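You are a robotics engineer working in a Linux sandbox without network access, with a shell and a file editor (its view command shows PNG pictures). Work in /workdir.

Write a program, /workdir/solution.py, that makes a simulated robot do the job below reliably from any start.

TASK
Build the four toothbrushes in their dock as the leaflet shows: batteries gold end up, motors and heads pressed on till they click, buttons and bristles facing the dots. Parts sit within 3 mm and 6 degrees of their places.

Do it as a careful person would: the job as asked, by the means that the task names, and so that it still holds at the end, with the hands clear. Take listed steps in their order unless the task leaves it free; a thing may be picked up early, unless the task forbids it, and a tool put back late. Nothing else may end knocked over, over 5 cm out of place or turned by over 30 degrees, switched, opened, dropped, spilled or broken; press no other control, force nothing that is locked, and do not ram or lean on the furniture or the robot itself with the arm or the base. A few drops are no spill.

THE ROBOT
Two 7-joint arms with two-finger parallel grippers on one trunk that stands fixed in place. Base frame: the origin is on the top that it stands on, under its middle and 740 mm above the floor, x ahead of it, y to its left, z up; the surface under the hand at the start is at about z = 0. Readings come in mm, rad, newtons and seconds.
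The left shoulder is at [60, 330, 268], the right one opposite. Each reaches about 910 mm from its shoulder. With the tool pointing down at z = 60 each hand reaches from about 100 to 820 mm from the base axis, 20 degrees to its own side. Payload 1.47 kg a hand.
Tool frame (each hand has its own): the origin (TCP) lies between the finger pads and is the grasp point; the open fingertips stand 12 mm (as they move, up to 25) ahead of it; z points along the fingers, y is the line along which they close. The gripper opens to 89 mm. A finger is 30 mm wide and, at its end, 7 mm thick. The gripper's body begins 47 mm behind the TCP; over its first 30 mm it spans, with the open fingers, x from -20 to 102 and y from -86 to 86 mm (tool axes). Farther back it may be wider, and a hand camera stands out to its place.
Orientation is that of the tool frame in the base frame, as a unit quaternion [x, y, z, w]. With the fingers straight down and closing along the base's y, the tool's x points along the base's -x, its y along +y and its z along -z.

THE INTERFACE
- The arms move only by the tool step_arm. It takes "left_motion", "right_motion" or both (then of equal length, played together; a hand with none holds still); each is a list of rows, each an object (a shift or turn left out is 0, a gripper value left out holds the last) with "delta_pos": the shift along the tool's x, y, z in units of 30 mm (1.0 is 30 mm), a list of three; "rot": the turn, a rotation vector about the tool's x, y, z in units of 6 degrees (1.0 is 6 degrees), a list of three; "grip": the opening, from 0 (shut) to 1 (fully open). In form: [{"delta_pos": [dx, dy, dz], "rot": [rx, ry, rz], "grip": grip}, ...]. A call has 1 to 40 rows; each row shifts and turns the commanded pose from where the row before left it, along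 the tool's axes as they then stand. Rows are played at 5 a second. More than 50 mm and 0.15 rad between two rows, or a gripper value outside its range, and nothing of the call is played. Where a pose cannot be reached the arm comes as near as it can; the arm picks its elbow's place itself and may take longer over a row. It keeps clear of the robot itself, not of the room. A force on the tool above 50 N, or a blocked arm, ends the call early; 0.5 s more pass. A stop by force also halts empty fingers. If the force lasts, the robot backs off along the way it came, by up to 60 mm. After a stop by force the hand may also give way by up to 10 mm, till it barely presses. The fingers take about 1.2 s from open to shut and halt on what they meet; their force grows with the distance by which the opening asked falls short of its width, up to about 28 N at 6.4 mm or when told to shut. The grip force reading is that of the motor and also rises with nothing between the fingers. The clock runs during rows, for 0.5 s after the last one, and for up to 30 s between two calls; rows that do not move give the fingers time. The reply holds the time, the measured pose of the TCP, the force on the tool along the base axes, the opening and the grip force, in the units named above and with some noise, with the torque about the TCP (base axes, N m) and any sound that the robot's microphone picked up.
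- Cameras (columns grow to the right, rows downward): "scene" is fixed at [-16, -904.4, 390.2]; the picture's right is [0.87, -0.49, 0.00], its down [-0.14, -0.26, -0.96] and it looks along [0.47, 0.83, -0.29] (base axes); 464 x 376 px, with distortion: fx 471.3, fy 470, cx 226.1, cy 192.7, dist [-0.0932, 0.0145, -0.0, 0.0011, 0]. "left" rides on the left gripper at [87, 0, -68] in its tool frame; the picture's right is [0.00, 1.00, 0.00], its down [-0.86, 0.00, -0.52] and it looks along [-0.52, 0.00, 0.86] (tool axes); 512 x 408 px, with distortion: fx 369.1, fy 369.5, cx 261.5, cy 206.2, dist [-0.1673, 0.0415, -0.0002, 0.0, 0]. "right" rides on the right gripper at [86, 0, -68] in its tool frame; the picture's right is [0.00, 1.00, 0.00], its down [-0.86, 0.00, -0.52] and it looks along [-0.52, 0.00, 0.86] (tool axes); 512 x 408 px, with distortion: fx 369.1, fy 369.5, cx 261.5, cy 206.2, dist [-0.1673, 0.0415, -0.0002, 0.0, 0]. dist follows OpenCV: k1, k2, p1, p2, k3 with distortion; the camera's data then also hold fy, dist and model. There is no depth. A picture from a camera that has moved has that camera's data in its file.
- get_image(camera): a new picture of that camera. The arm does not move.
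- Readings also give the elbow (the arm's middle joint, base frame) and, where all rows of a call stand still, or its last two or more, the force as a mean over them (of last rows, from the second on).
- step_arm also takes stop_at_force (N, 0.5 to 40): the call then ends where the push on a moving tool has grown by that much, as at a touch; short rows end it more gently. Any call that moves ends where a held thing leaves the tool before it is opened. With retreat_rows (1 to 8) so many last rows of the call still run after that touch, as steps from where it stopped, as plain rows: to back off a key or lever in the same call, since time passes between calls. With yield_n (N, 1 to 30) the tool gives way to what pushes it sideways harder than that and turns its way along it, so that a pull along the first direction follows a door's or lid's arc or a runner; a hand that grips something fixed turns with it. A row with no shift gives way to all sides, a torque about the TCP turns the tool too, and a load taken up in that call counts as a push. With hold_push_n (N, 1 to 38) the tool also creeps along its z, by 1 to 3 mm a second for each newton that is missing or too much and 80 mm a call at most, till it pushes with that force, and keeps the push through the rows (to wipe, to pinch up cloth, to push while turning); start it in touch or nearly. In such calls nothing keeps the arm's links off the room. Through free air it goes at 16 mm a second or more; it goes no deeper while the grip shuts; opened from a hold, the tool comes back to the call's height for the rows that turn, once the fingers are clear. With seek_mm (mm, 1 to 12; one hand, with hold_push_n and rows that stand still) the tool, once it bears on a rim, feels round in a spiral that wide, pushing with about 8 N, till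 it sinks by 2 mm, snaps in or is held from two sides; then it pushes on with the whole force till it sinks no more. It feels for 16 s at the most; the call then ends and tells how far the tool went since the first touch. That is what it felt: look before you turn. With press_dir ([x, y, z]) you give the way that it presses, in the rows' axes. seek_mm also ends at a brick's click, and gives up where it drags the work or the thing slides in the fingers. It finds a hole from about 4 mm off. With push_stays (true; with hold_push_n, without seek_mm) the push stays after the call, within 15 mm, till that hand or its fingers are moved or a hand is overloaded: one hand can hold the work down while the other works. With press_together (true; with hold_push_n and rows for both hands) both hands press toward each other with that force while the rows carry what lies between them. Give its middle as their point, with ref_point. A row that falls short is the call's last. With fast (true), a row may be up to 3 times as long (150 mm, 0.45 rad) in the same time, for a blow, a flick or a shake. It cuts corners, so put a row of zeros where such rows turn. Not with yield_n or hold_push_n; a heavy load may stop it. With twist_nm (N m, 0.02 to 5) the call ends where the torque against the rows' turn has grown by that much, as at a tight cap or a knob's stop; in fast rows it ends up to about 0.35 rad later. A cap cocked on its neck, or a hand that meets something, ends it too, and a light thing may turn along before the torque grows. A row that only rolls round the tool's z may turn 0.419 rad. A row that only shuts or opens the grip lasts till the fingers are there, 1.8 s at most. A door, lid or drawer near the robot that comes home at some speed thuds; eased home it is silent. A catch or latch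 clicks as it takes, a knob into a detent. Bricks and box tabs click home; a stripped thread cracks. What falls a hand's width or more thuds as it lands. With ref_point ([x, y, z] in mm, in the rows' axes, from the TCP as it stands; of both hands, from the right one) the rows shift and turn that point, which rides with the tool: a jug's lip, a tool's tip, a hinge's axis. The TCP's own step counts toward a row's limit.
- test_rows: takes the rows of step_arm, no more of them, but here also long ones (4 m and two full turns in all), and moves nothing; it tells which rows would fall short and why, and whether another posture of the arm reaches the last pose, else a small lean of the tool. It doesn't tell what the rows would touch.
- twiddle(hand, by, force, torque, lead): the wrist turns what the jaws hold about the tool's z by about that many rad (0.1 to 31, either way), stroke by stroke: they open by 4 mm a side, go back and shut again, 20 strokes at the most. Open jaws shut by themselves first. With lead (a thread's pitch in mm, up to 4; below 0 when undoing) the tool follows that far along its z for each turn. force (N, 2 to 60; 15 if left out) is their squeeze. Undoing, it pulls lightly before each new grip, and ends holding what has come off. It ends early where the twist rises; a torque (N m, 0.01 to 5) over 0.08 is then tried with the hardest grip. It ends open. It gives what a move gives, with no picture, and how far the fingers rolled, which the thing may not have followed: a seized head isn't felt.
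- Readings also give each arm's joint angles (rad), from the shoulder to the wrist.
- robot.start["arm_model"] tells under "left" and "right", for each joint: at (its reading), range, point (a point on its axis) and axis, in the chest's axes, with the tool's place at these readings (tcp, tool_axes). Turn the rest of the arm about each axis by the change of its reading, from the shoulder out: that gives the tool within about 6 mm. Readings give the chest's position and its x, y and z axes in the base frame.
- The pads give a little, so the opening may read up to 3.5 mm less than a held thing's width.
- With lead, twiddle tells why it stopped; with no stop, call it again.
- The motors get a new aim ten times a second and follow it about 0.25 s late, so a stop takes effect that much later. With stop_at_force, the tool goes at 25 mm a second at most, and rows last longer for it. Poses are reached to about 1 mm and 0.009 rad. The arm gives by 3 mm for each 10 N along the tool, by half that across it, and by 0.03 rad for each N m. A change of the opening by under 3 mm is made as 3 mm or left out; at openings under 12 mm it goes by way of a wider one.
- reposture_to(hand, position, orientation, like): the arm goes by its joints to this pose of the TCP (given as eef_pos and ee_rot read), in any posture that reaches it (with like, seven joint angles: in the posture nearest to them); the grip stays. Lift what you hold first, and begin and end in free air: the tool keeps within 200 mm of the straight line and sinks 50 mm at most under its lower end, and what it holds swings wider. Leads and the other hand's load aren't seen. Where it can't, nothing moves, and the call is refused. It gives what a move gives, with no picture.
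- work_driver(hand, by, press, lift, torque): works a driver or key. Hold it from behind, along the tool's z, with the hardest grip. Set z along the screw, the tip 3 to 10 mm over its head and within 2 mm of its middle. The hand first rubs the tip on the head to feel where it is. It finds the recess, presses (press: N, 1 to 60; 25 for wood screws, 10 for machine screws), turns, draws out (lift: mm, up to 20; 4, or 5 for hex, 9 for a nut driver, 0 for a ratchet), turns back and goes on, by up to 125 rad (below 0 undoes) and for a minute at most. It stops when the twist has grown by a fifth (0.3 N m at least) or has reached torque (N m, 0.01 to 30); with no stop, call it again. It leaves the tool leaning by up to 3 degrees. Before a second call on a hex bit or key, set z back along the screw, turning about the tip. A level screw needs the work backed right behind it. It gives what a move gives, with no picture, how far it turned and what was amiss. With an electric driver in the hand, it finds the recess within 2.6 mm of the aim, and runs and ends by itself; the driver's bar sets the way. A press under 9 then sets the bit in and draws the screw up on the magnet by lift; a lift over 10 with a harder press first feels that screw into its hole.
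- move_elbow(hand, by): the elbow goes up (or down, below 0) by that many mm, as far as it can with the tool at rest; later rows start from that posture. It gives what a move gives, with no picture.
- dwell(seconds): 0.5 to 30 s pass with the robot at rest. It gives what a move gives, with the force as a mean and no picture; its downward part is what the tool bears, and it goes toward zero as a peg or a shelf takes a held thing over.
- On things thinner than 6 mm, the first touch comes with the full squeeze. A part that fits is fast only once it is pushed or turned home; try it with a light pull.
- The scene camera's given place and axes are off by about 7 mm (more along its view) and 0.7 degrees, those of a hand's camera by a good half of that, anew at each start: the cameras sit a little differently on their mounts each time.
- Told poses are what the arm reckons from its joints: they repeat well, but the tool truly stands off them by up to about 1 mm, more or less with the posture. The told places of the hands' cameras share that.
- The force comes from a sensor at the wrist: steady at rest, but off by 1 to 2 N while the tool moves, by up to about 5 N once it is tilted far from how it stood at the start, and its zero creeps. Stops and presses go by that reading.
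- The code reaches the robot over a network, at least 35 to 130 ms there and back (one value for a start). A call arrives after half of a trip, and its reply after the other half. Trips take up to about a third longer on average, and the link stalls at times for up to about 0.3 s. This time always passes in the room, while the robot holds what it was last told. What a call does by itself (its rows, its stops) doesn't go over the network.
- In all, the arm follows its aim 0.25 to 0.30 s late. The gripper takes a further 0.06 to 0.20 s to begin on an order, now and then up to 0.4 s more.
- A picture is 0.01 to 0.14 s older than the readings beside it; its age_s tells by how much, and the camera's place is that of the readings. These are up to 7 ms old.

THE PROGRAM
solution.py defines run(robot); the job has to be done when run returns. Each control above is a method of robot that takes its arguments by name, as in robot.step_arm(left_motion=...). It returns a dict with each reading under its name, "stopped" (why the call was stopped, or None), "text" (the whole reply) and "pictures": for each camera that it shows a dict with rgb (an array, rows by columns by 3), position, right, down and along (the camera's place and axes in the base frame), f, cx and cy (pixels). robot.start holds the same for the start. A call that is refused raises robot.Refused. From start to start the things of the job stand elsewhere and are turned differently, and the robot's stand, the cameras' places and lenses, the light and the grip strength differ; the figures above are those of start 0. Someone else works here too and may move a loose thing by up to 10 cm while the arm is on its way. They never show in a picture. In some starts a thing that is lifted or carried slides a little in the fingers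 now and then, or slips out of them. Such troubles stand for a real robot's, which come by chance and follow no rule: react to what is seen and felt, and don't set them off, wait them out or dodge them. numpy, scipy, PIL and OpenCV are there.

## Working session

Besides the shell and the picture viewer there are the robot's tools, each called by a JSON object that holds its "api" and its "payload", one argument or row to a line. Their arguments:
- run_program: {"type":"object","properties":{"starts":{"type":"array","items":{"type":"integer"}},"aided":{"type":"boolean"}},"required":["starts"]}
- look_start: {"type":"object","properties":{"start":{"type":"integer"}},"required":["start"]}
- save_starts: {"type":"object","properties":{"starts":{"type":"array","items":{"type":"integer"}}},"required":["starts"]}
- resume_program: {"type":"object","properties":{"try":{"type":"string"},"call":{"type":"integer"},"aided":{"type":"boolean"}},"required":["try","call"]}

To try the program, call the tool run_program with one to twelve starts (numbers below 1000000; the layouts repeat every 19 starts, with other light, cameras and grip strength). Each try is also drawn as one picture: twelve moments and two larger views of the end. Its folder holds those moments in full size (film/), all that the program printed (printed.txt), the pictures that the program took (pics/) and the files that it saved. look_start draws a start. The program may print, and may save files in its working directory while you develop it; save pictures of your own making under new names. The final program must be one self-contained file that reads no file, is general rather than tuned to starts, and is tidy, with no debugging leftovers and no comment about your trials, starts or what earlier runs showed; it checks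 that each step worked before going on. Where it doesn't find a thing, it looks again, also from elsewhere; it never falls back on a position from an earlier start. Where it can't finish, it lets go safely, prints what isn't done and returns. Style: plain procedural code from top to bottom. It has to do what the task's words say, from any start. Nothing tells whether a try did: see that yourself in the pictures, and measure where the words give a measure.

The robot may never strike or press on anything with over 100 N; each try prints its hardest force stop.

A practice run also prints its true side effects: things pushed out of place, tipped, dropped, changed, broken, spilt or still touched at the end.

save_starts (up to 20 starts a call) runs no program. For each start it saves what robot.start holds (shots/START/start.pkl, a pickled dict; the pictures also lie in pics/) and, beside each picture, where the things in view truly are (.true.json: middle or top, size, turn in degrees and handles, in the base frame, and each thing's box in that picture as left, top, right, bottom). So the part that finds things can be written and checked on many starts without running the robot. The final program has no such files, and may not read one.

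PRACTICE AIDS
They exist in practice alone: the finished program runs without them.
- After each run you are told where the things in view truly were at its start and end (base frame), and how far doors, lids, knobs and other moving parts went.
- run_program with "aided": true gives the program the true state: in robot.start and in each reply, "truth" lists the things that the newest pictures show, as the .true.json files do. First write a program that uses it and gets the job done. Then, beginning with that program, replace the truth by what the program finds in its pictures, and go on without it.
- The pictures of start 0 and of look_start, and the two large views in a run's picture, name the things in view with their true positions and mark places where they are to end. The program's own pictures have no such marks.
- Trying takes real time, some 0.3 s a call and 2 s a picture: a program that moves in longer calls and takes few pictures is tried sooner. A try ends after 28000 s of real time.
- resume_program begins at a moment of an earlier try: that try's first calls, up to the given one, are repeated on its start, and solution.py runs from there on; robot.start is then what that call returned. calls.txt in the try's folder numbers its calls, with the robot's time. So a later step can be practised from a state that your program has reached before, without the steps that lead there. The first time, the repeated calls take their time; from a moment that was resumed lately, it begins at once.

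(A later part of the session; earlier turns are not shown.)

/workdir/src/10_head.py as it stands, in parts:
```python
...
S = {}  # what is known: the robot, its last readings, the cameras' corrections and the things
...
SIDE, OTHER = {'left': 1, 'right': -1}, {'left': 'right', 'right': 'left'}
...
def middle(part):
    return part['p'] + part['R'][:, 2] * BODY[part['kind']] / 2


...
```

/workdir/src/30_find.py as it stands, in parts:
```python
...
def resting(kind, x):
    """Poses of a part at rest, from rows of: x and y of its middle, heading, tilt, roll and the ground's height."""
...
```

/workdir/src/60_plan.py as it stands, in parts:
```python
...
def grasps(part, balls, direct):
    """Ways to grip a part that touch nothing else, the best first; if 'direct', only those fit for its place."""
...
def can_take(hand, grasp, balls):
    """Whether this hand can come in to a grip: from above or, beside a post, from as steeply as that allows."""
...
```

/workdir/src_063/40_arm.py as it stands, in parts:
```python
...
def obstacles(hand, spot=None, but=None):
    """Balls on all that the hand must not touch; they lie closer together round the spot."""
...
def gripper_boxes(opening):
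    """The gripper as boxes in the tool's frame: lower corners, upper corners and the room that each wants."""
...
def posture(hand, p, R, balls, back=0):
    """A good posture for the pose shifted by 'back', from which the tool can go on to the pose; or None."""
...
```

```bash
cd /workdir; cat src/70_steps.py; cat dev/t_foot4.py
```

```text
# ---------------------------------------------------------------- handling the parts

def close_on(hand, width):
    """Shuts the fingers and tells whether they hold something that wide."""
    call('step_arm', **{hand + '_motion': [{'grip': 0}]})
    return -3.5 < opening_of(hand) - width < 2.5


def let_go(part, state):
    """Opens the fingers a little, notes where the part is left, and lifts the hand clear of it."""
    (p, R), (foot, turned) = pose(part['hand']), part['grasp']['in_hand']
    part.update(p=p + R @ foot, R=R @ turned, state=state)
    S['held'] = None
    set_opening(part['hand'], part['grasp']['width'] + 10)
    move(part['hand'], p + 45 * UP, mm=10)


def pick(part, aims=(True, False)):
    """Takes a loose part, and tells whether the grip is fit for putting it in its place."""
    for hand, grasp, direct in ways_to_take(part, aims):
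        set_opening(hand, grasp['opening'])
        if reach(hand, grasp['p'], grasp['R'], grasp['back']):
            break
    else:
        part['hemmed_in'] = True
        raise Trouble(f'there is no way to grip the {name(part)}')

    views = [picture(hand)]
    before = dict(part)
    refine(part, views, 1)
    if shows(part, views) < min(FAINT, 0.5 * part['score']) - 0.04 * part['setbacks']:
        raise Trouble(f'the {name(part)} is not where it was')
    axis = 2 if abs(part['R'][2, 2]) < 0.9 else 0
    swivel = about_z(wrap(heading(part['R'][:, axis]) - heading(before['R'][:, axis])) * (axis == 2 or part['kind'] == 'head'))
    p, R = middle(part) + swivel @ (grasp['p'] - middle(before)), swivel @ grasp['R']
    p[2] = grasp['p'][2]

    settle(hand, p + grasp['back'] / 2, R)
    move(hand, p, R, 3, stop_at_force=5)
    if (pose(hand)[0] - p) @ unit(grasp['back']) > 2.5 or not close_on(hand, grasp['width']):
        set_opening(hand, grasp['opening'])
        move(hand, p + grasp['back'])
        raise Trouble(f'the fingers missed the {name(part)}')

    foot, turned = grasp['in_hand']
    if part['kind'] == 'head':
        front = turned[:, 0] @ np.array([[0, 1, 0], np.cross([0, 1, 0], turned[:, 2])]).T
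        turned = turned @ about_z(np.round(heading(front) / 90) * 90 - heading(front)).T
    grasp.update(p=p, R=R, in_hand=(foot + (p - pose(hand)[0])[2] * R[2], turned))
    part.update(state='held', grasp=grasp, hand=hand, carried=False, hemmed_in=False)
    S['held'] = part
    move(hand, p + grasp['back'], mm=12)
    check_hold()
    return direct


def set_down(part):
    """Sets the held part down in the open, from where it can be taken with a better grip, or else where it was."""
    hand, grasp = part['hand'], part['grasp']
    part['regrips'].append(grasp['in_hand'][1][:, 2])
    look_at_held(part)
    poses = list(itertools.islice(rest_poses(hand, part, grasp, obstacles(hand)), 16))
    for p, R in itertools.chain((rest for rest in poses if suits_next_grip(part, *rest)), poses, [(grasp['p'], grasp['R'])]):
        if reach(hand, p, R, HOVER * UP):
            break
    else:
        p, R = pose(hand)[0] * [1, 1, 0], pose(hand)[1]
    move(hand, p - UP, R, 3, stop_at_force=4)
    check_hold()
    let_go(part, 'loose')


def shift_out(part):
    """Drags or pushes a part that the fingers cannot get round toward the open."""
    first = nearer_hand(middle(part))
    for hand in (first, OTHER[first]):
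        park(OTHER[hand])
        for way in ways_to_shift(hand, part):
            set_opening(hand, 0)
            if reach(hand, way['p'], way['R'], way['back']):
                settle(hand, way['p'], way['R'])
                if move(hand, way['p'] - (5 + way['feel']) * UP, way['R'], 1, stop_at_force=3) and way['feel']:
                    lift(hand, -1.2)
                move(hand, pose(hand)[0] + way['shift'], mm=4, stop_at_force=10)
                lift(hand, 10)
                move(hand, pose(hand)[0] + way['back'])
                return


def make_room(part):
    """Takes the nearest loose neighbour of a part elsewhere or, if there is none, shifts the part itself."""
    near = [other for other in others(part) if other['state'] == 'loose' and not other.get('moved_aside')]
    other = min(near, key=lambda other: np.linalg.norm(middle(other) - middle(part)), default=None)
    if other and np.linalg.norm(middle(other) - middle(part)) < 80:
        other['moved_aside'] = True
        inspect(other)
        pick(other, (False,))
        set_down(other)
    else:
        shift_out(part)


def carry_to_place(part):
    """Brings the held part over its place, and gives a picture from there."""
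    hand, place, grasp = part['hand'], PLACES[part['kind']], part['grasp']
    poses = itertools.islice(dock_poses(hand, part, grasp, obstacles(hand, place_of(part, place.rim))), 6)
    if not any(reach(hand, p, R, (place.top + 36 - lowest_height(part, grasp)) * UP) for p, R in poses):
        raise Trouble(f'the {name(part)} cannot be brought to its place')
    part['carried'] = True
    return look_at_held(part)


def look_at_held(part):
    view = picture(part['hand'])
    check_hold()
    fit_held(part, view)
    return view


def line_up(part, view, height):
    """Brings the held part's lower end upright to this height over its target, and gives that target."""
    target, _ = fit_target(part, view)
    foot, turned = part['grasp']['seen']
    R = Rotation.align_vectors([UP], [part['R'][:, 2]])[0].as_matrix() @ view['tool'][1]
    if part['kind'] == 'head':
        R = about_z(heading(-S['dock'][1][:, 0]) - heading(R @ turned[:, 0])) @ R
    settle(part['hand'], target + height * UP - R @ foot, R)
    return target


def insert(part):
    """Carries the held part to its place and lowers it in, feeling round for the opening if it meets the rim."""
    hand, place, grasp = part['hand'], PLACES[part['kind']], part['grasp']
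    view = carry_to_place(part)
    if not (fit_dock([view]) and part['kind'] == 'handle' or fit_target(part, view)[1]):
        check_dock(OTHER[hand])
        below = part_below(part)
        if below and not is_seated(below):
            below.update(state='lost', clicked=False, done=False)
            raise Trouble(f'the {name(below)} is no longer in its place')
        view = carry_to_place(part)
    line_up(part, view, place.top + 12)
    target = line_up(part, look_at_held(part), place.rim + 3)

    # The camera tells least about the direction in which it looks, so the opening is sought mostly along that.
    R = pose(hand)[1]
    spots = grid(np.arange(-5, 5.1, 0.25), np.arange(-3, 3.1, 0.25), [0]).reshape(-1, 3)
    chance = (1 + ((spots / [1.8, 1, 1]) ** 2).sum(1)) ** -2.5
    spots = spots @ about_z(heading(R[:, 0])).T + target - R @ grasp['seen'][0] * [1, 1, 0]
    near = np.exp(-(cdist(spots, spots) / 0.7) ** 4)

    def depth():
        return place.rim - (pose(hand)[0] + R @ grasp['in_hand'][0])[2]

    for attempt in range(28):
        move(hand, pose(hand)[0] - (place.rim - depth() - lowest_height(part, grasp) + 0.5) * UP, mm=1.5, stop_at_force=4)
        check_hold()
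        if depth() < 4.5 and (attempt % 5 == 0 or depth() < -2):
            look_at_held(part)
        if depth() >= 4.5:
            return
        p = pose(hand)[0] * [1, 1, 0]
        chance *= 1 - 0.85 * near[np.linalg.norm(spots - p, axis=1).argmin()]
        lift(hand, max(depth(), 0) + 2.5)
        move(hand, pose(hand)[0] + spots[(near @ chance).argmax()] - p, stop_at_force=4)
    lift(hand, place.top + 25 - place.rim)
    raise Trouble(f'the {name(part)} would not go in')


def press_home(part):
    """Presses the gripped part down, harder each time, till it clicks; a head for so long that its motor is pressed again too."""
    rows = [{'delta_pos': [0, 0, 0]}] * (14 if part['kind'] == 'head' else 6)
    for force in (19, 24, 30):
        call('step_arm', **{part['hand'] + '_motion': rows}, hold_push_n=force)
        if part['clicked']:
            break


def is_seated(part):
    """Looks whether a part sits in its place, from a second side if the first leaves a doubt."""
    spot = place_of(part, PLACES[part['kind']].top)
    for bearing in (180, 0):
        for view in look_round(part['hand'], spot, (bearing,), 200, 45 if bearing else 25):
            fit_dock([view])
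            if fit_seated(part, view):
                if part['kind'] == 'handle' and bore_shows(part, [view]) < 0:
                    turn_over(part)
                return True
    return False


def bring(part):
    """Brings a part from wherever it lies into its place."""
    if part['hemmed_in'] and part['setbacks'] > 2 and part['state'] == 'loose':
        make_room(part)
    for _ in range(4):
        inspect(part)
        if pick(part):
            break
        set_down(part)
    else:
        raise Trouble(f'the {name(part)} could not be set down for a better grip')
    insert(part)
    if part['kind'] == 'head':
        press_home(part)
    let_go(part, 'docked')
    if not is_seated(part):
        part['state'] = 'lost'
        raise Trouble(f'the {name(part)} does not sit in its place')
    if tilt_of(part) > 90:
        part['state'] = 'loose'
        pick(part, (False,))
        raise Trouble(f'the {name(part)} was put in upside down')


# ---------------------------------------------------------------- turning and pressing in the dock

def reach_round(part, height):
    """Lowers the open fingers to this height on a part in the dock, with the camera before it; gives the tool's pose."""
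    p, R = part['p'] + (height + fingertip(GRIPS[part['kind']].width)) * UP, S['dock'][1] @ DOWN
    for hand in (part['hand'], OTHER[part['hand']]):
        set_opening(hand, GRIPS[part['kind']].width + 10)
        if reach(hand, p, R, HOVER * UP):
            part['hand'] = hand
            settle(hand, p + 20 * UP, R)
            settle(hand, p, R)
            return p, R
    raise Trouble(f'the {name(part)} cannot be reached in the dock')


def turn_hand(hand, degrees):
    """Turns the upright tool on the spot."""
    rows = int(abs(degrees) / 15) + 1
    call('step_arm', **{hand + '_motion': [{'rot': [0, 0, float(-degrees / rows / 6)]}] * rows})


def off_the_dot(bearing):
    return wrap(heading(-S['dock'][1][:, 0]) - bearing)


def click_motor(motor):
    """Turns the motor on its handle till the button faces the dot, and presses it home."""
    p, R = reach_round(motor, 30)
    hand = motor['hand']
    for attempt in range(12):
        bearing = button_bearing(motor, picture(hand))
        error = 100 * SIDE[hand] if bearing is None else off_the_dot(bearing)
        motor['done'] = motor['clicked'] and abs(error) < 2 + attempt / 6
        if motor['done']:
            break
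        if error * SIDE[hand] < -15:
            turn_hand(hand, -error)
        if not close_on(hand, 25):
            break
        turn_hand(hand, error)
        if abs(error) < 15 and not motor['clicked']:
            press_home(motor)
        set_opening(hand, 35)
        settle(hand, p, R)
    set_opening(hand, 35)
    lift(hand, HOVER)


def click_head(head, degrees=0):
    """Grips a head on its motor, presses it home and turns it, with the whole brush, by so much."""
    reach_round(head, 48)
    hand = head['hand']
    turn_hand(hand, -degrees)
    if close_on(hand, GRIPS['head'].width):
        press_home(head)
        turn_hand(hand, degrees)
    set_opening(hand, GRIPS['head'].width + 10)
    lift(hand, HOVER)


def face_the_dot(head):
    """Checks that a brush's bristles and button face the dot, turns it if they don't, and tells whether they do."""
    motor = part_below(part_below(head))
    for _ in range(3):
        front = look_round(head['hand'], place_of(head, 165), (180,), 200, 45)
        refine(head, look_round(head['hand'], place_of(head, 180), (180,), 170, 15))
        bearings = [heading(head['R'][:, 0])] + [button_bearing(motor, view) for view in front]
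        errors = np.array([off_the_dot(bearing) for bearing in bearings if bearing is not None])
        if np.abs(errors).max() < 4.5 or abs(errors.mean()) < 2:
            break
        click_head(head, errors.mean())
    return np.abs(errors).max() < 6


def install(part):
    """Does what is left to do for one part."""
    S['at_work'], was_docked = part, part['state'] == 'docked'
    if not was_docked:
        bring(part)
    elif not is_seated(part):
        part.update(state='lost', clicked=False)
        raise Trouble(f'the {name(part)} is no longer in its place')
    if part['kind'] == 'motor':
        click_motor(part)
    elif part['kind'] == 'head':
        if was_docked or not part['clicked']:
            click_head(part)
        part['done'] = part['clicked'] and face_the_dot(part)
    else:
        part['done'] = True
    if not part['done']:
        raise Trouble(f'the {name(part)} is not yet clicked on facing its dot')


def recover(part):
    """After a setback: empties the hand, and finds out where a part that was lost has gone."""
    if S['held']:
        set_down(S['held'])
    if part['state'] == 'lost' and part.get('carried') and is_seated(part):
        part['state'] = 'docked'
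    if any(other['state'] == 'lost' for other in S['parts']):
        survey()


import sys,glob,json,os,pickle,time
SRC=sys.argv[1]
exec(''.join(open(f).read() for f in sorted(glob.glob(f'/workdir/{SRC}/*.py'))))
st=pickle.load(open('/workdir/shots/263/start.pkl','rb'))
S.update(pickle.load(open('/workdir/dev/state.pkl','rb')));S['last']=dict(st)
np.set_printoptions(precision=1,suppress=True)
for h,q,p,r in (('left',[-0.731,-0.127,-0.049,1.747,-0.003,1.52,-2.351],[369.4,639.1,379.3],[-0.707,0.707,0,0]),('right',[-0.738,-0.122,-0.045,1.74,-0.003,1.524,-2.354],[369.6,-640.1,380.1],[0.707,0.708,0,0])):
    S['last'].update({h+'_joint angles':q,h+'_eef_pos':p,h+'_ee_rot':r})
park=lambda h:None
for q in S['parts']:
    if q['kind'] in('handle','battery'):q.update(state='docked',p=place_of(q,PLACES[q['kind']].seat),R=about_z(180))
def trial(kind,x,y,yaw,tilt=90):
    b=[q for q in S['parts'] if q['kind']==kind][3];old=dict(b)
    p,R=resting(kind,np.array([[x,y,yaw,tilt,0,0.]]));b.update(p=p[0],R=R[0],state='loose')
    out=[]
    for hem in (False,True):
        b['hemmed_in']=hem
        w=list(itertools.islice(ways_to_take(b,(False,)),2))
        out.append([(h[0],round(g['cost'],1),g['width'],g['p'].round().tolist(),g['R'][:,2].round(2).tolist(),g['R'][:,0].round(2).tolist(),g['back'].round().tolist()) for h,g,_ in w])
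        if w:break
    else:
        for h in SIDE:
            out.append([(h[0],'shift',w['shift'].round().tolist(),w['p'].round().tolist(),w['R'][:,2].round(2).tolist()) for w in itertools.islice(ways_to_shift(h,b),2)])
    b.update(old);return out
if __name__=='__main__':
    t=time.time();print(trial('battery',49.4,21.3,-52.8),time.time()-t)
    for kind,r in (('battery',54),('handle',59),('motor',59)):
        for a in (0,25,50,75):
            t=time.time();o=trial(kind,r*np.cos(np.radians(a)),r*np.sin(np.radians(a)),a-90);print(kind,a,[[x[:3] for x in y] for y in o],round(time.time()-t))
```

```bash
cd /workdir; export OMP_NUM_THREADS=1 OPENBLAS_NUM_THREADS=1; cat > /tmp/t5.py <<'E'
import sys
sys.argv=['','src'];__name__='x'
exec(open('/workdir/dev/t_foot4.py').read())
b=[q for q in S['parts'] if q['kind']=='battery'][3]
for (x,y,yaw) in ((31,70,-56),(70,40,-56),(20,85,-56),(50,80,-56),(80,30,-56)):
    p,R=resting('battery',np.array([[x,y,yaw,90,0,0.]]));b.update(p=p[0],R=R[0],state='loose',hemmed_in=True)
    print(x,y,middle(b))
    for hand in SIDE:
        balls=obstacles(hand,middle(b))
        t=time.time()
        ways=grasps(b,balls,False)
        ok=[can_take(hand,g,balls) for g in ways[:80]]
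        print(hand,len(ways),sum(ok),round(time.time()-t,1))
        for g,o in list(zip(ways,ok))[:8]:
            boxes=gripper_boxes(g['opening'])
            print('   ',round(g['cost'],1),g['width'],g['p'].round(),g['R'][:,2].round(2),g['R'][:,0].round(2),g['back'].round(),o,posture(hand,g['p'],g['R'],balls,g['back']) is not None, posture(hand,g['p'],g['R'],balls[balls[:,3]==0],g['back']) is not None)
E
timeout 400 python3 /tmp/t5.py; cat runs/066_start263/printed.txt | tail -40
```

```text
31 70 [31. 70.  7.]
left 10 2 2.9
    4.2 14 [17. 91. 30.] [ 0.1 -0.2 -1. ] [-0.5  0.8 -0.3] [-12.  18.  45.] False False False
    5.7 14 [21. 86. 31.] [ 0.2 -0.3 -0.9] [-0.5  0.8 -0.4] [-21.  32.  32.] False False False
    5.9 14 [21. 86. 31.] [ 0.2 -0.3 -0.9] [ 0.5 -0.8  0.4] [-21.  32.  32.] False False False
    7.1 14 [15. 94. 31.] [ 0.3 -0.5 -0.8] [-0.4  0.7 -0.6] [-12.  18.  45.] False False True
    7.3 14 [15. 94. 31.] [ 0.3 -0.5 -0.8] [ 0.4 -0.7  0.6] [-12.  18.  45.] False False True
    7.5 14 [15. 93. 29.] [ 0.4 -0.6 -0.7] [ 0.4 -0.6  0.7] [-21.  32.  32.] False False True
    7.5 14 [17. 90. 32.] [ 0.3 -0.4 -0.9] [-0.5  0.7 -0.5] [-12.  18.  45.] True True True
    7.7 14 [17. 90. 32.] [ 0.3 -0.4 -0.9] [ 0.5 -0.7  0.5] [-12.  18.  45.] True True True
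right 10 8 2.8
    4.2 14 [17. 91. 30.] [ 0.1 -0.2 -1. ] [-0.5  0.8 -0.3] [-12.  18.  45.] True True True
    5.7 14 [21. 86. 31.] [ 0.2 -0.3 -0.9] [-0.5  0.8 -0.4] [-21.  32.  32.] True True True
    5.9 14 [21. 86. 31.] [ 0.2 -0.3 -0.9] [ 0.5 -0.8  0.4] [-21.  32.  32.] False False True
    7.1 14 [15. 94. 31.] [ 0.3 -0.5 -0.8] [-0.4  0.7 -0.6] [-12.  18.  45.] True True True
    7.3 14 [15. 94. 31.] [ 0.3 -0.5 -0.8] [ 0.4 -0.7  0.6] [-12.  18.  45.] True True True
    7.5 14 [15. 93. 29.] [ 0.4 -0.6 -0.7] [ 0.4 -0.6  0.7] [-21.  32.  32.] True True True
    7.5 14 [17. 90. 32.] [ 0.3 -0.4 -0.9] [-0.5  0.7 -0.5] [-12.  18.  45.] True True True
    7.7 14 [17. 90. 32.] [ 0.3 -0.4 -0.9] [ 0.5 -0.7  0.5] [-12.  18.  45.] False False True
70 40 [70. 40.  7.]
left 9 9 2.6
    6.5 48.5 [74. 42. 28.] [-0.3 -0.2 -0.9] [ 0.8  0.5 -0.4] [18. 12. 45.] True True True
    7.1 48.5 [71. 40. 28.] [-0.4 -0.3 -0.9] [ 0.7  0.5 -0.5] [18. 12. 45.] True True True
    7.6 48.5 [73. 42. 28.] [-0.5 -0.3 -0.8] [ 0.7  0.4 -0.6] [18. 12. 45.] True True True
    8.0 48.5 [75. 43. 27.] [-0.6 -0.4 -0.7] [-0.6 -0.4  0.7] [32. 21. 32.] True True True
    8.6 48.5 [74. 43. 27.] [-0.2 -0.1 -1. ] [ 0.8  0.5 -0.3] [32. 21. 32.] True True True
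    8.9 48.5 [78. 45. 27.] [-0.7 -0.4 -0.6] [-0.5 -0.3  0.8] [32. 21. 32.] True True True
    9.8 48.5 [79. 46. 25.] [-0.7 -0.5 -0.5] [-0.4 -0.3  0.9] [32. 21. 32.] True True True
    10.6 48.5 [75. 44. 28.] [-0.5 -0.3 -0.8] [-0.7 -0.4  0.6] [18. 12. 45.] True True True
right 9 9 2.6
    6.5 48.5 [74. 42. 28.] [-0.3 -0.2 -0.9] [ 0.8  0.5 -0.4] [18. 12. 45.] True True True
    7.1 48.5 [71. 40. 28.] [-0.4 -0.3 -0.9] [ 0.7  0.5 -0.5] [18. 12. 45.] True True True
    7.6 48.5 [73. 42. 28.] [-0.5 -0.3 -0.8] [ 0.7  0.4 -0.6] [18. 12. 45.] True True True
    8.0 48.5 [75. 43. 27.] [-0.6 -0.4 -0.7] [-0.6 -0.4  0.7] [32. 21. 32.] True True True
    8.6 48.5 [74. 43. 27.] [-0.2 -0.1 -1. ] [ 0.8  0.5 -0.3] [32. 21. 32.] True True True
    8.9 48.5 [78. 45. 27.] [-0.7 -0.4 -0.6] [-0.5 -0.3  0.8] [32. 21. 32.] True True True
    9.8 48.5 [79. 46. 25.] [-0.7 -0.5 -0.5] [-0.4 -0.3  0.9] [32. 21. 32.] True True True
    10.6 48.5 [75. 44. 28.] [-0.5 -0.3 -0.8] [-0.7 -0.4  0.6] [18. 12. 45.] True True True
20 85 [20. 85.  7.]
left 17 3 2.6
    1.0 14 [15. 92. 29.] [ 0.1 -0.2 -1. ] [-0.5  0.8 -0.3] [-12.  18.  45.] False False False
    1.4 14 [  9. 101.  29.] [ 0.1 -0.1 -1. ] [-0.6  0.8 -0.1] [-12.  18.  45.] False False False
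    2.5 14 [12. 97. 29.] [ 0.2 -0.3 -0.9] [-0.5  0.8 -0.4] [ 0.  0. 50.] False False False
    3.0 14 [12. 97. 29.] [ 0.2 -0.3 -0.9] [ 0.5 -0.8  0.4] [-12.  18.  45.] False False False
    3.8 14 [15. 92. 30.] [ 0.3 -0.4 -0.9] [-0.5  0.7 -0.5] [-12.  18.  45.] False False False
    4.0 14 [15. 92. 30.] [ 0.3 -0.4 -0.9] [ 0.5 -0.7  0.5] [-12.  18.  45.] False False False
    5.0 14 [12. 98. 30.] [ 0.3 -0.5 -0.8] [-0.4  0.7 -0.6] [ 0.  0. 50.] False False True
    5.2 14 [12. 98. 30.] [ 0.3 -0.5 -0.8] [ 0.4 -0.7  0.6] [ 0.  0. 50.] False False True
right 17 14 2.9
    1.0 14 [15. 92. 29.] [ 0.1 -0.2 -1. ] [-0.5  0.8 -0.3] [-12.  18.  45.] True True True
    1.4 14 [  9. 101.  29.] [ 0.1 -0.1 -1. ] [-0.6  0.8 -0.1] [-12.  18.  45.] True True True
    2.5 14 [12. 97. 29.] [ 0.2 -0.3 -0.9] [-0.5  0.8 -0.4] [ 0.  0. 50.] True True True
    3.0 14 [12. 97. 29.] [ 0.2 -0.3 -0.9] [ 0.5 -0.8  0.4] [-12.  18.  45.] False False True
    3.8 14 [15. 92. 30.] [ 0.3 -0.4 -0.9] [-0.5  0.7 -0.5] [-12.  18.  45.] True True True
    4.0 14 [15. 92. 30.] [ 0.3 -0.4 -0.9] [ 0.5 -0.7  0.5] [-12.  18.  45.] False False True
    5.0 14 [12. 98. 30.] [ 0.3 -0.5 -0.8] [-0.4  0.7 -0.6] [ 0.  0. 50.] True True True
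    5.2 14 [12. 98. 30.] [ 0.3 -0.5 -0.8] [ 0.4 -0.7  0.6] [ 0.  0. 50.] False False True
50 80 [50. 80.  7.]
left 21 6 2.8
    1.4 14 [42. 92. 29.] [ 0.1 -0.2 -1. ] [-0.5  0.8 -0.3] [ 0.  0. 50.] False False False
    2.5 14 [42. 92. 29.] [ 0.2 -0.3 -0.9] [-0.5  0.8 -0.4] [ 0.  0. 50.] False False False
    2.7 14 [42. 92. 29.] [ 0.2 -0.3 -0.9] [ 0.5 -0.8  0.4] [ 0.  0. 50.] False False False
    2.8 14 [39. 96. 29.] [ 0.1 -0.1 -1. ] [-0.6  0.8 -0.1] [-12.  18.  45.] False False False
    4.2 14 [45. 87. 30.] [ 0.3 -0.4 -0.9] [-0.5  0.7 -0.5] [ 0.  0. 50.] False False False
    4.4 14 [45. 87. 30.] [ 0.3 -0.4 -0.9] [ 0.5 -0.7  0.5] [ 0.  0. 50.] False False False
    5.0 14 [42. 93. 30.] [ 0.3 -0.5 -0.8] [-0.4  0.7 -0.6] [ 0.  0. 50.] False False False
    5.2 14 [42. 93. 30.] [ 0.3 -0.5 -0.8] [ 0.4 -0.7  0.6] [ 0.  0. 50.] False False False
right 21 18 3.0
    1.4 14 [42. 92. 29.] [ 0.1 -0.2 -1. ] [-0.5  0.8 -0.3] [ 0.  0. 50.] True True True
    2.5 14 [42. 92. 29.] [ 0.2 -0.3 -0.9] [-0.5  0.8 -0.4] [ 0.  0. 50.] True True True
    2.7 14 [42. 92. 29.] [ 0.2 -0.3 -0.9] [ 0.5 -0.8  0.4] [ 0.  0. 50.] False False True
    2.8 14 [39. 96. 29.] [ 0.1 -0.1 -1. ] [-0.6  0.8 -0.1] [-12.  18.  45.] True True True
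    4.2 14 [45. 87. 30.] [ 0.3 -0.4 -0.9] [-0.5  0.7 -0.5] [ 0.  0. 50.] True True True
    4.4 14 [45. 87. 30.] [ 0.3 -0.4 -0.9] [ 0.5 -0.7  0.5] [ 0.  0. 50.] False False True
    5.0 14 [42. 93. 30.] [ 0.3 -0.5 -0.8] [-0.4  0.7 -0.6] [ 0.  0. 50.] True True True
    5.2 14 [42. 93. 30.] [ 0.3 -0.5 -0.8] [ 0.4 -0.7  0.6] [ 0.  0. 50.] False False True
80 30 [80. 30.  7.]
left 10 10 2.6
    6.5 48.5 [84. 32. 28.] [-0.3 -0.2 -0.9] [ 0.8  0.5 -0.4] [18. 12. 45.] True True True
    7.1 48.5 [81. 30. 28.] [-0.4 -0.3 -0.9] [ 0.7  0.5 -0.5] [18. 12. 45.] True True True
    7.9 48.5 [84. 33. 27.] [-0.2 -0.1 -1. ] [ 0.8  0.5 -0.3] [32. 21. 32.] True True True
    8.0 14 [95.  8. 27.] [-0.5  0.7 -0.5] [-0.3  0.4  0.9] [ 12. -18.  45.] True True True
    8.0 48.5 [85. 33. 27.] [-0.6 -0.4 -0.7] [-0.6 -0.4  0.7] [32. 21. 32.] True True True
    8.6 48.5 [83. 32. 28.] [-0.5 -0.3 -0.8] [ 0.7  0.4 -0.6] [18. 12. 45.] True True True
    8.9 48.5 [88. 35. 27.] [-0.7 -0.4 -0.6] [-0.5 -0.3  0.8] [32. 21. 32.] True True True
    9.1 48.5 [85. 34. 28.] [-0.5 -0.3 -0.8] [-0.7 -0.4  0.6] [18. 12. 45.] True True True
right 10 10 2.6
    6.5 48.5 [84. 32. 28.] [-0.3 -0.2 -0.9] [ 0.8  0.5 -0.4] [18. 12. 45.] True True True
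    7.1 48.5 [81. 30. 28.] [-0.4 -0.3 -0.9] [ 0.7  0.5 -0.5] [18. 12. 45.] True True True
    7.9 48.5 [84. 33. 27.] [-0.2 -0.1 -1. ] [ 0.8  0.5 -0.3] [32. 21. 32.] True True True
    8.0 14 [95.  8. 27.] [-0.5  0.7 -0.5] [-0.3  0.4  0.9] [ 12. -18.  45.] True True True
    8.0 48.5 [85. 33. 27.] [-0.6 -0.4 -0.7] [-0.6 -0.4  0.7] [32. 21. 32.] True True True
    8.6 48.5 [83. 32. 28.] [-0.5 -0.3 -0.8] [ 0.7  0.4 -0.6] [18. 12. 45.] True True True
    8.9 48.5 [88. 35. 27.] [-0.7 -0.4 -0.6] [-0.5 -0.3  0.8] [32. 21. 32.] True True True
    9.1 48.5 [85. 34. 28.] [-0.5 -0.3 -0.8] [-0.7 -0.4  0.6] [18. 12. 45.] True True True
Setback: there is no way to grip the gold battery
Setback: there is no way to grip the gold battery
Setback: there is no way to grip the gold battery
Setback: there is no way to grip the gold battery
Setback: there is no way to grip the gold battery
Setback: there is no way to grip the gold battery
Setback: there is no way to grip the gold battery
done False 8
```

```bash
cd /workdir; ls runs/066_start263 | head; wc -l runs/066_start263/calls.txt; cat dev/foot_h.py dev/foot_r.py; awk 'NR>551' runs/066_start263/calls.txt | cut -c1-170 | tail -90
```

```text
001.pkl
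002.pkl
003.pkl
004.pkl
005.pkl
006.pkl
007.pkl
008.pkl
009.pkl
010.pkl
994 runs/066_start263/calls.txt

import base64
def _setup(robot):
    S.update(pickle.loads(base64.b64decode(STATE)));S.update(robot=robot,last=robot.start,note=note)
    for q in S['parts']:
        if q['kind']=='handle' or (q['kind']=='battery' and q['hole']<3):
            q.update(state='docked',done=True,hand='left',p=place_of(q,PLACES[q['kind']].seat),R=about_z(180))
    b=[q for q in S['parts'] if q['kind']=='battery'][3];b['state']='lost';b['setbacks']=1
    return b

_wrap('shift_out',True)
def _run(robot):
    b=_setup(robot)
    while not b['done'] and b['setbacks']<8:
        if not attempt(install,b):
            b['setbacks']+=1
            any(attempt(recover,b) for _ in range(3))
    print('done',b['done'],b['setbacks'])
905 1477.5 s step_arm
906 1477.6 s test_rows
907 1478.7 s step_arm
908 1479.9 s dwell
909 1480.1 s get_image
910 1481.7 s step_arm
911 1483.3 s reposture_to
912 1484.4 s dwell
913 1484.5 s get_image
914 1488.0 s reposture_to
915 1491.0 s reposture_to
916 1495.8 s step_arm
917 1501.2 s step_arm
918 1503.0 s step_arm
919 1504.5 s step_arm
920 1506.2 s step_arm
921 1507.8 s step_arm
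922 1509.1 s step_arm
923 1511.8 s step_arm
924 1514.1 s reposture_to
925 1516.2 s reposture_to
926 1518.3 s reposture_to
927 1520.3 s reposture_to
928 1520.5 s test_rows
929 1524.0 s step_arm
930 1524.2 s test_rows
931 1527.7 s step_arm
932 1527.9 s test_rows
933 1530.7 s step_arm
934 1531.6 s step_arm
935 1532.5 s step_arm
936 1533.4 s step_arm
937 1534.2 s step_arm
938 1537.0 s step_arm
939 1537.8 s step_arm
940 1541.5 s step_arm
941 1542.4 s step_arm
942 1543.4 s step_arm
943 1545.2 s step_arm
944 1546.9 s step_arm
945 1548.8 s reposture_to
946 1550.6 s reposture_to
947 1552.4 s reposture_to
948 1554.2 s reposture_to
949 1554.3 s test_rows
950 1558.4 s step_arm
951 1558.5 s test_rows
952 1562.6 s step_arm
953 1562.7 s test_rows
954 1563.9 s step_arm
955 1566.0 s step_arm
956 1567.1 s dwell
957 1567.3 s get_image
958 1568.5 s step_arm
959 1570.6 s step_arm
960 1571.7 s reposture_to
961 1571.9 s test_rows
962 1575.2 s step_arm
963 1575.4 s test_rows
964 1578.7 s step_arm
965 1578.9 s test_rows
966 1582.2 s step_arm
967 1582.3 s test_rows
968 1583.4 s step_arm
969 1584.6 s dwell
970 1584.7 s get_image
971 1585.8 s step_arm
972 1587.7 s step_arm
973 1590.0 s reposture_to
974 1590.1 s test_rows
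975 1594.3 s step_arm
976 1594.5 s test_rows
977 1598.6 s step_arm
978 1598.8 s test_rows
979 1599.9 s step_arm
980 1601.0 s dwell
981 1601.2 s get_image
982 1602.8 s step_arm
983 1604.4 s reposture_to
984 1605.5 s dwell
985 1605.7 s get_image
986 1609.1 s reposture_to
987 1611.9 s reposture_to
988 1616.6 s step_arm
989 1620.7 s step_arm
990 1622.4 s step_arm
991 1624.2 s step_arm
992 1626.1 s step_arm
993 1627.7 s step_arm
994 1629.3 s step_arm
```

```bash
cd /workdir; ls runs/066_start263 | grep -v pkl; cut -c1-260 runs/066_start263/log.txt | tail -120
```

```text
calls.txt
film
film.png
log.txt
pics
printed.txt
solution.py
[0|0] > install gold battery
[0|0]  > inspect gold battery
[0|0]   > survey
[44|12]    > check_dock right
[48|13]     fit_dock (view) -> True 
[48|13]    find_parts (view,view,view,view) (blue motor,yellow ring,blue head,pink motor) -> None mo:45 ri:45 he:36 mo:54 ri:58 he:30 mo:63 ri:65 he:28 ba:38 mo:47 ri:68 he:29
[75|17]   refine gold battery (view,view,view,view) -> None score 0.47 mid [50.1 21.8  7.1] tilt 91 head -53 T[-1.6  0.8 -0.1] tilt 90 yaw 37.0
[78|17]   TROUBLE pick there is no way to grip the gold battery
[78|17]  TROUBLE install there is no way to grip the gold battery
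[78|17] > recover gold battery
[78|17] > install gold battery
[78|17]  > inspect gold battery
[103|21]   refine gold battery (view,view,view,view) -> None score 0.46 mid [50.  21.7  7. ] tilt 91 head -53 T[-1.4  0.9 -0. ] tilt 90 yaw 37.0
[106|21]   TROUBLE pick there is no way to grip the gold battery
[106|21]  TROUBLE install there is no way to grip the gold battery
[106|21] > recover gold battery
[106|21] > install gold battery
[106|21]  > make_room gold battery
[106|21]   > shift_out gold battery
[116|21]      stop [79.3, 9.4, 30.4] [-0.1, -0.6, 0.0]  []
[120|21]  > inspect gold battery
[147|25]   refine gold battery (view,view,view,view) -> None score 0.46 mid [51.6 19.6  7.4] tilt 91 head -54 T[-2.   1.  -0.4] tilt 90 yaw 36.0
[150|25]   TROUBLE pick there is no way to grip the gold battery
[150|25]  TROUBLE install there is no way to grip the gold battery
[150|25] > recover gold battery
[150|25] > install gold battery
[150|25]  > make_room gold battery
[150|25]   > shift_out gold battery
[164|25]      stop [81.3, 6.5, 30.7] [-0.4, -0.5, 0.4]  []
[168|25]  > inspect gold battery
[199|29]   refine gold battery (view,view,view,view) -> None score 0.45 mid [54.9 15.3  7.2] tilt 91 head -55 T[-1.4  1.4 -0.2] tilt 90 yaw 35.0
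[202|29]   TROUBLE pick there is no way to grip the gold battery
[202|29]  TROUBLE install there is no way to grip the gold battery
[202|29] > recover gold battery
[202|29] > install gold battery
[202|29]  > make_room gold battery
[202|29]   > shift_out gold battery
[215|29]      stop [83.3, 0.1, 32.1] [0.2, -0.7, 0.2]  []
[219|29]  > inspect gold battery
[258|33]   refine gold battery (view,view,view,view) -> None score 0.34 mid [57.  13.5  7.2] tilt 91 head -56 T[-1.5  1.1 -0.2] tilt 90 yaw 34.0
[261|33]   TROUBLE pick there is no way to grip the gold battery
[261|33]  TROUBLE install there is no way to grip the gold battery
[261|33] > recover gold battery
[261|33] > install gold battery
[261|33]  > make_room gold battery
[261|33]   > shift_out gold battery
[275|33]      stop [84.7, 2.5, 30.6] [0.0, -0.6, 0.2]  []
[279|33]  > inspect gold battery
[362|41]   refine gold battery (view,view,view,view) -> None score 0.53 mid [31.8 65.1  6.6] tilt 91 head -56 T[-1.2  1.6  0.4] tilt 90 yaw 35.0
[371|41]   TROUBLE pick there is no way to grip the gold battery
[371|41]  TROUBLE install there is no way to grip the gold battery
[371|41] > recover gold battery
[371|41] > install gold battery
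[371|41]  > make_room gold battery
[371|41]   > shift_out gold battery
[387|41]      stop [45.9, 76.0, 30.3] [0.5, -1.1, 0.9]  []
[391|41]  > inspect gold battery
[434|45]   refine gold battery (view,view,view,view) -> None score 0.51 mid [31.7 69.1  6.5] tilt 91 head -56 T[-1.1  1.5  0.5] tilt 90 yaw 35.0
[443|45]   TROUBLE pick there is no way to grip the gold battery
[443|45]  TROUBLE install there is no way to grip the gold battery
[443|45] > recover gold battery
[443|45] END real 406 cpu 97 sim 1629
```

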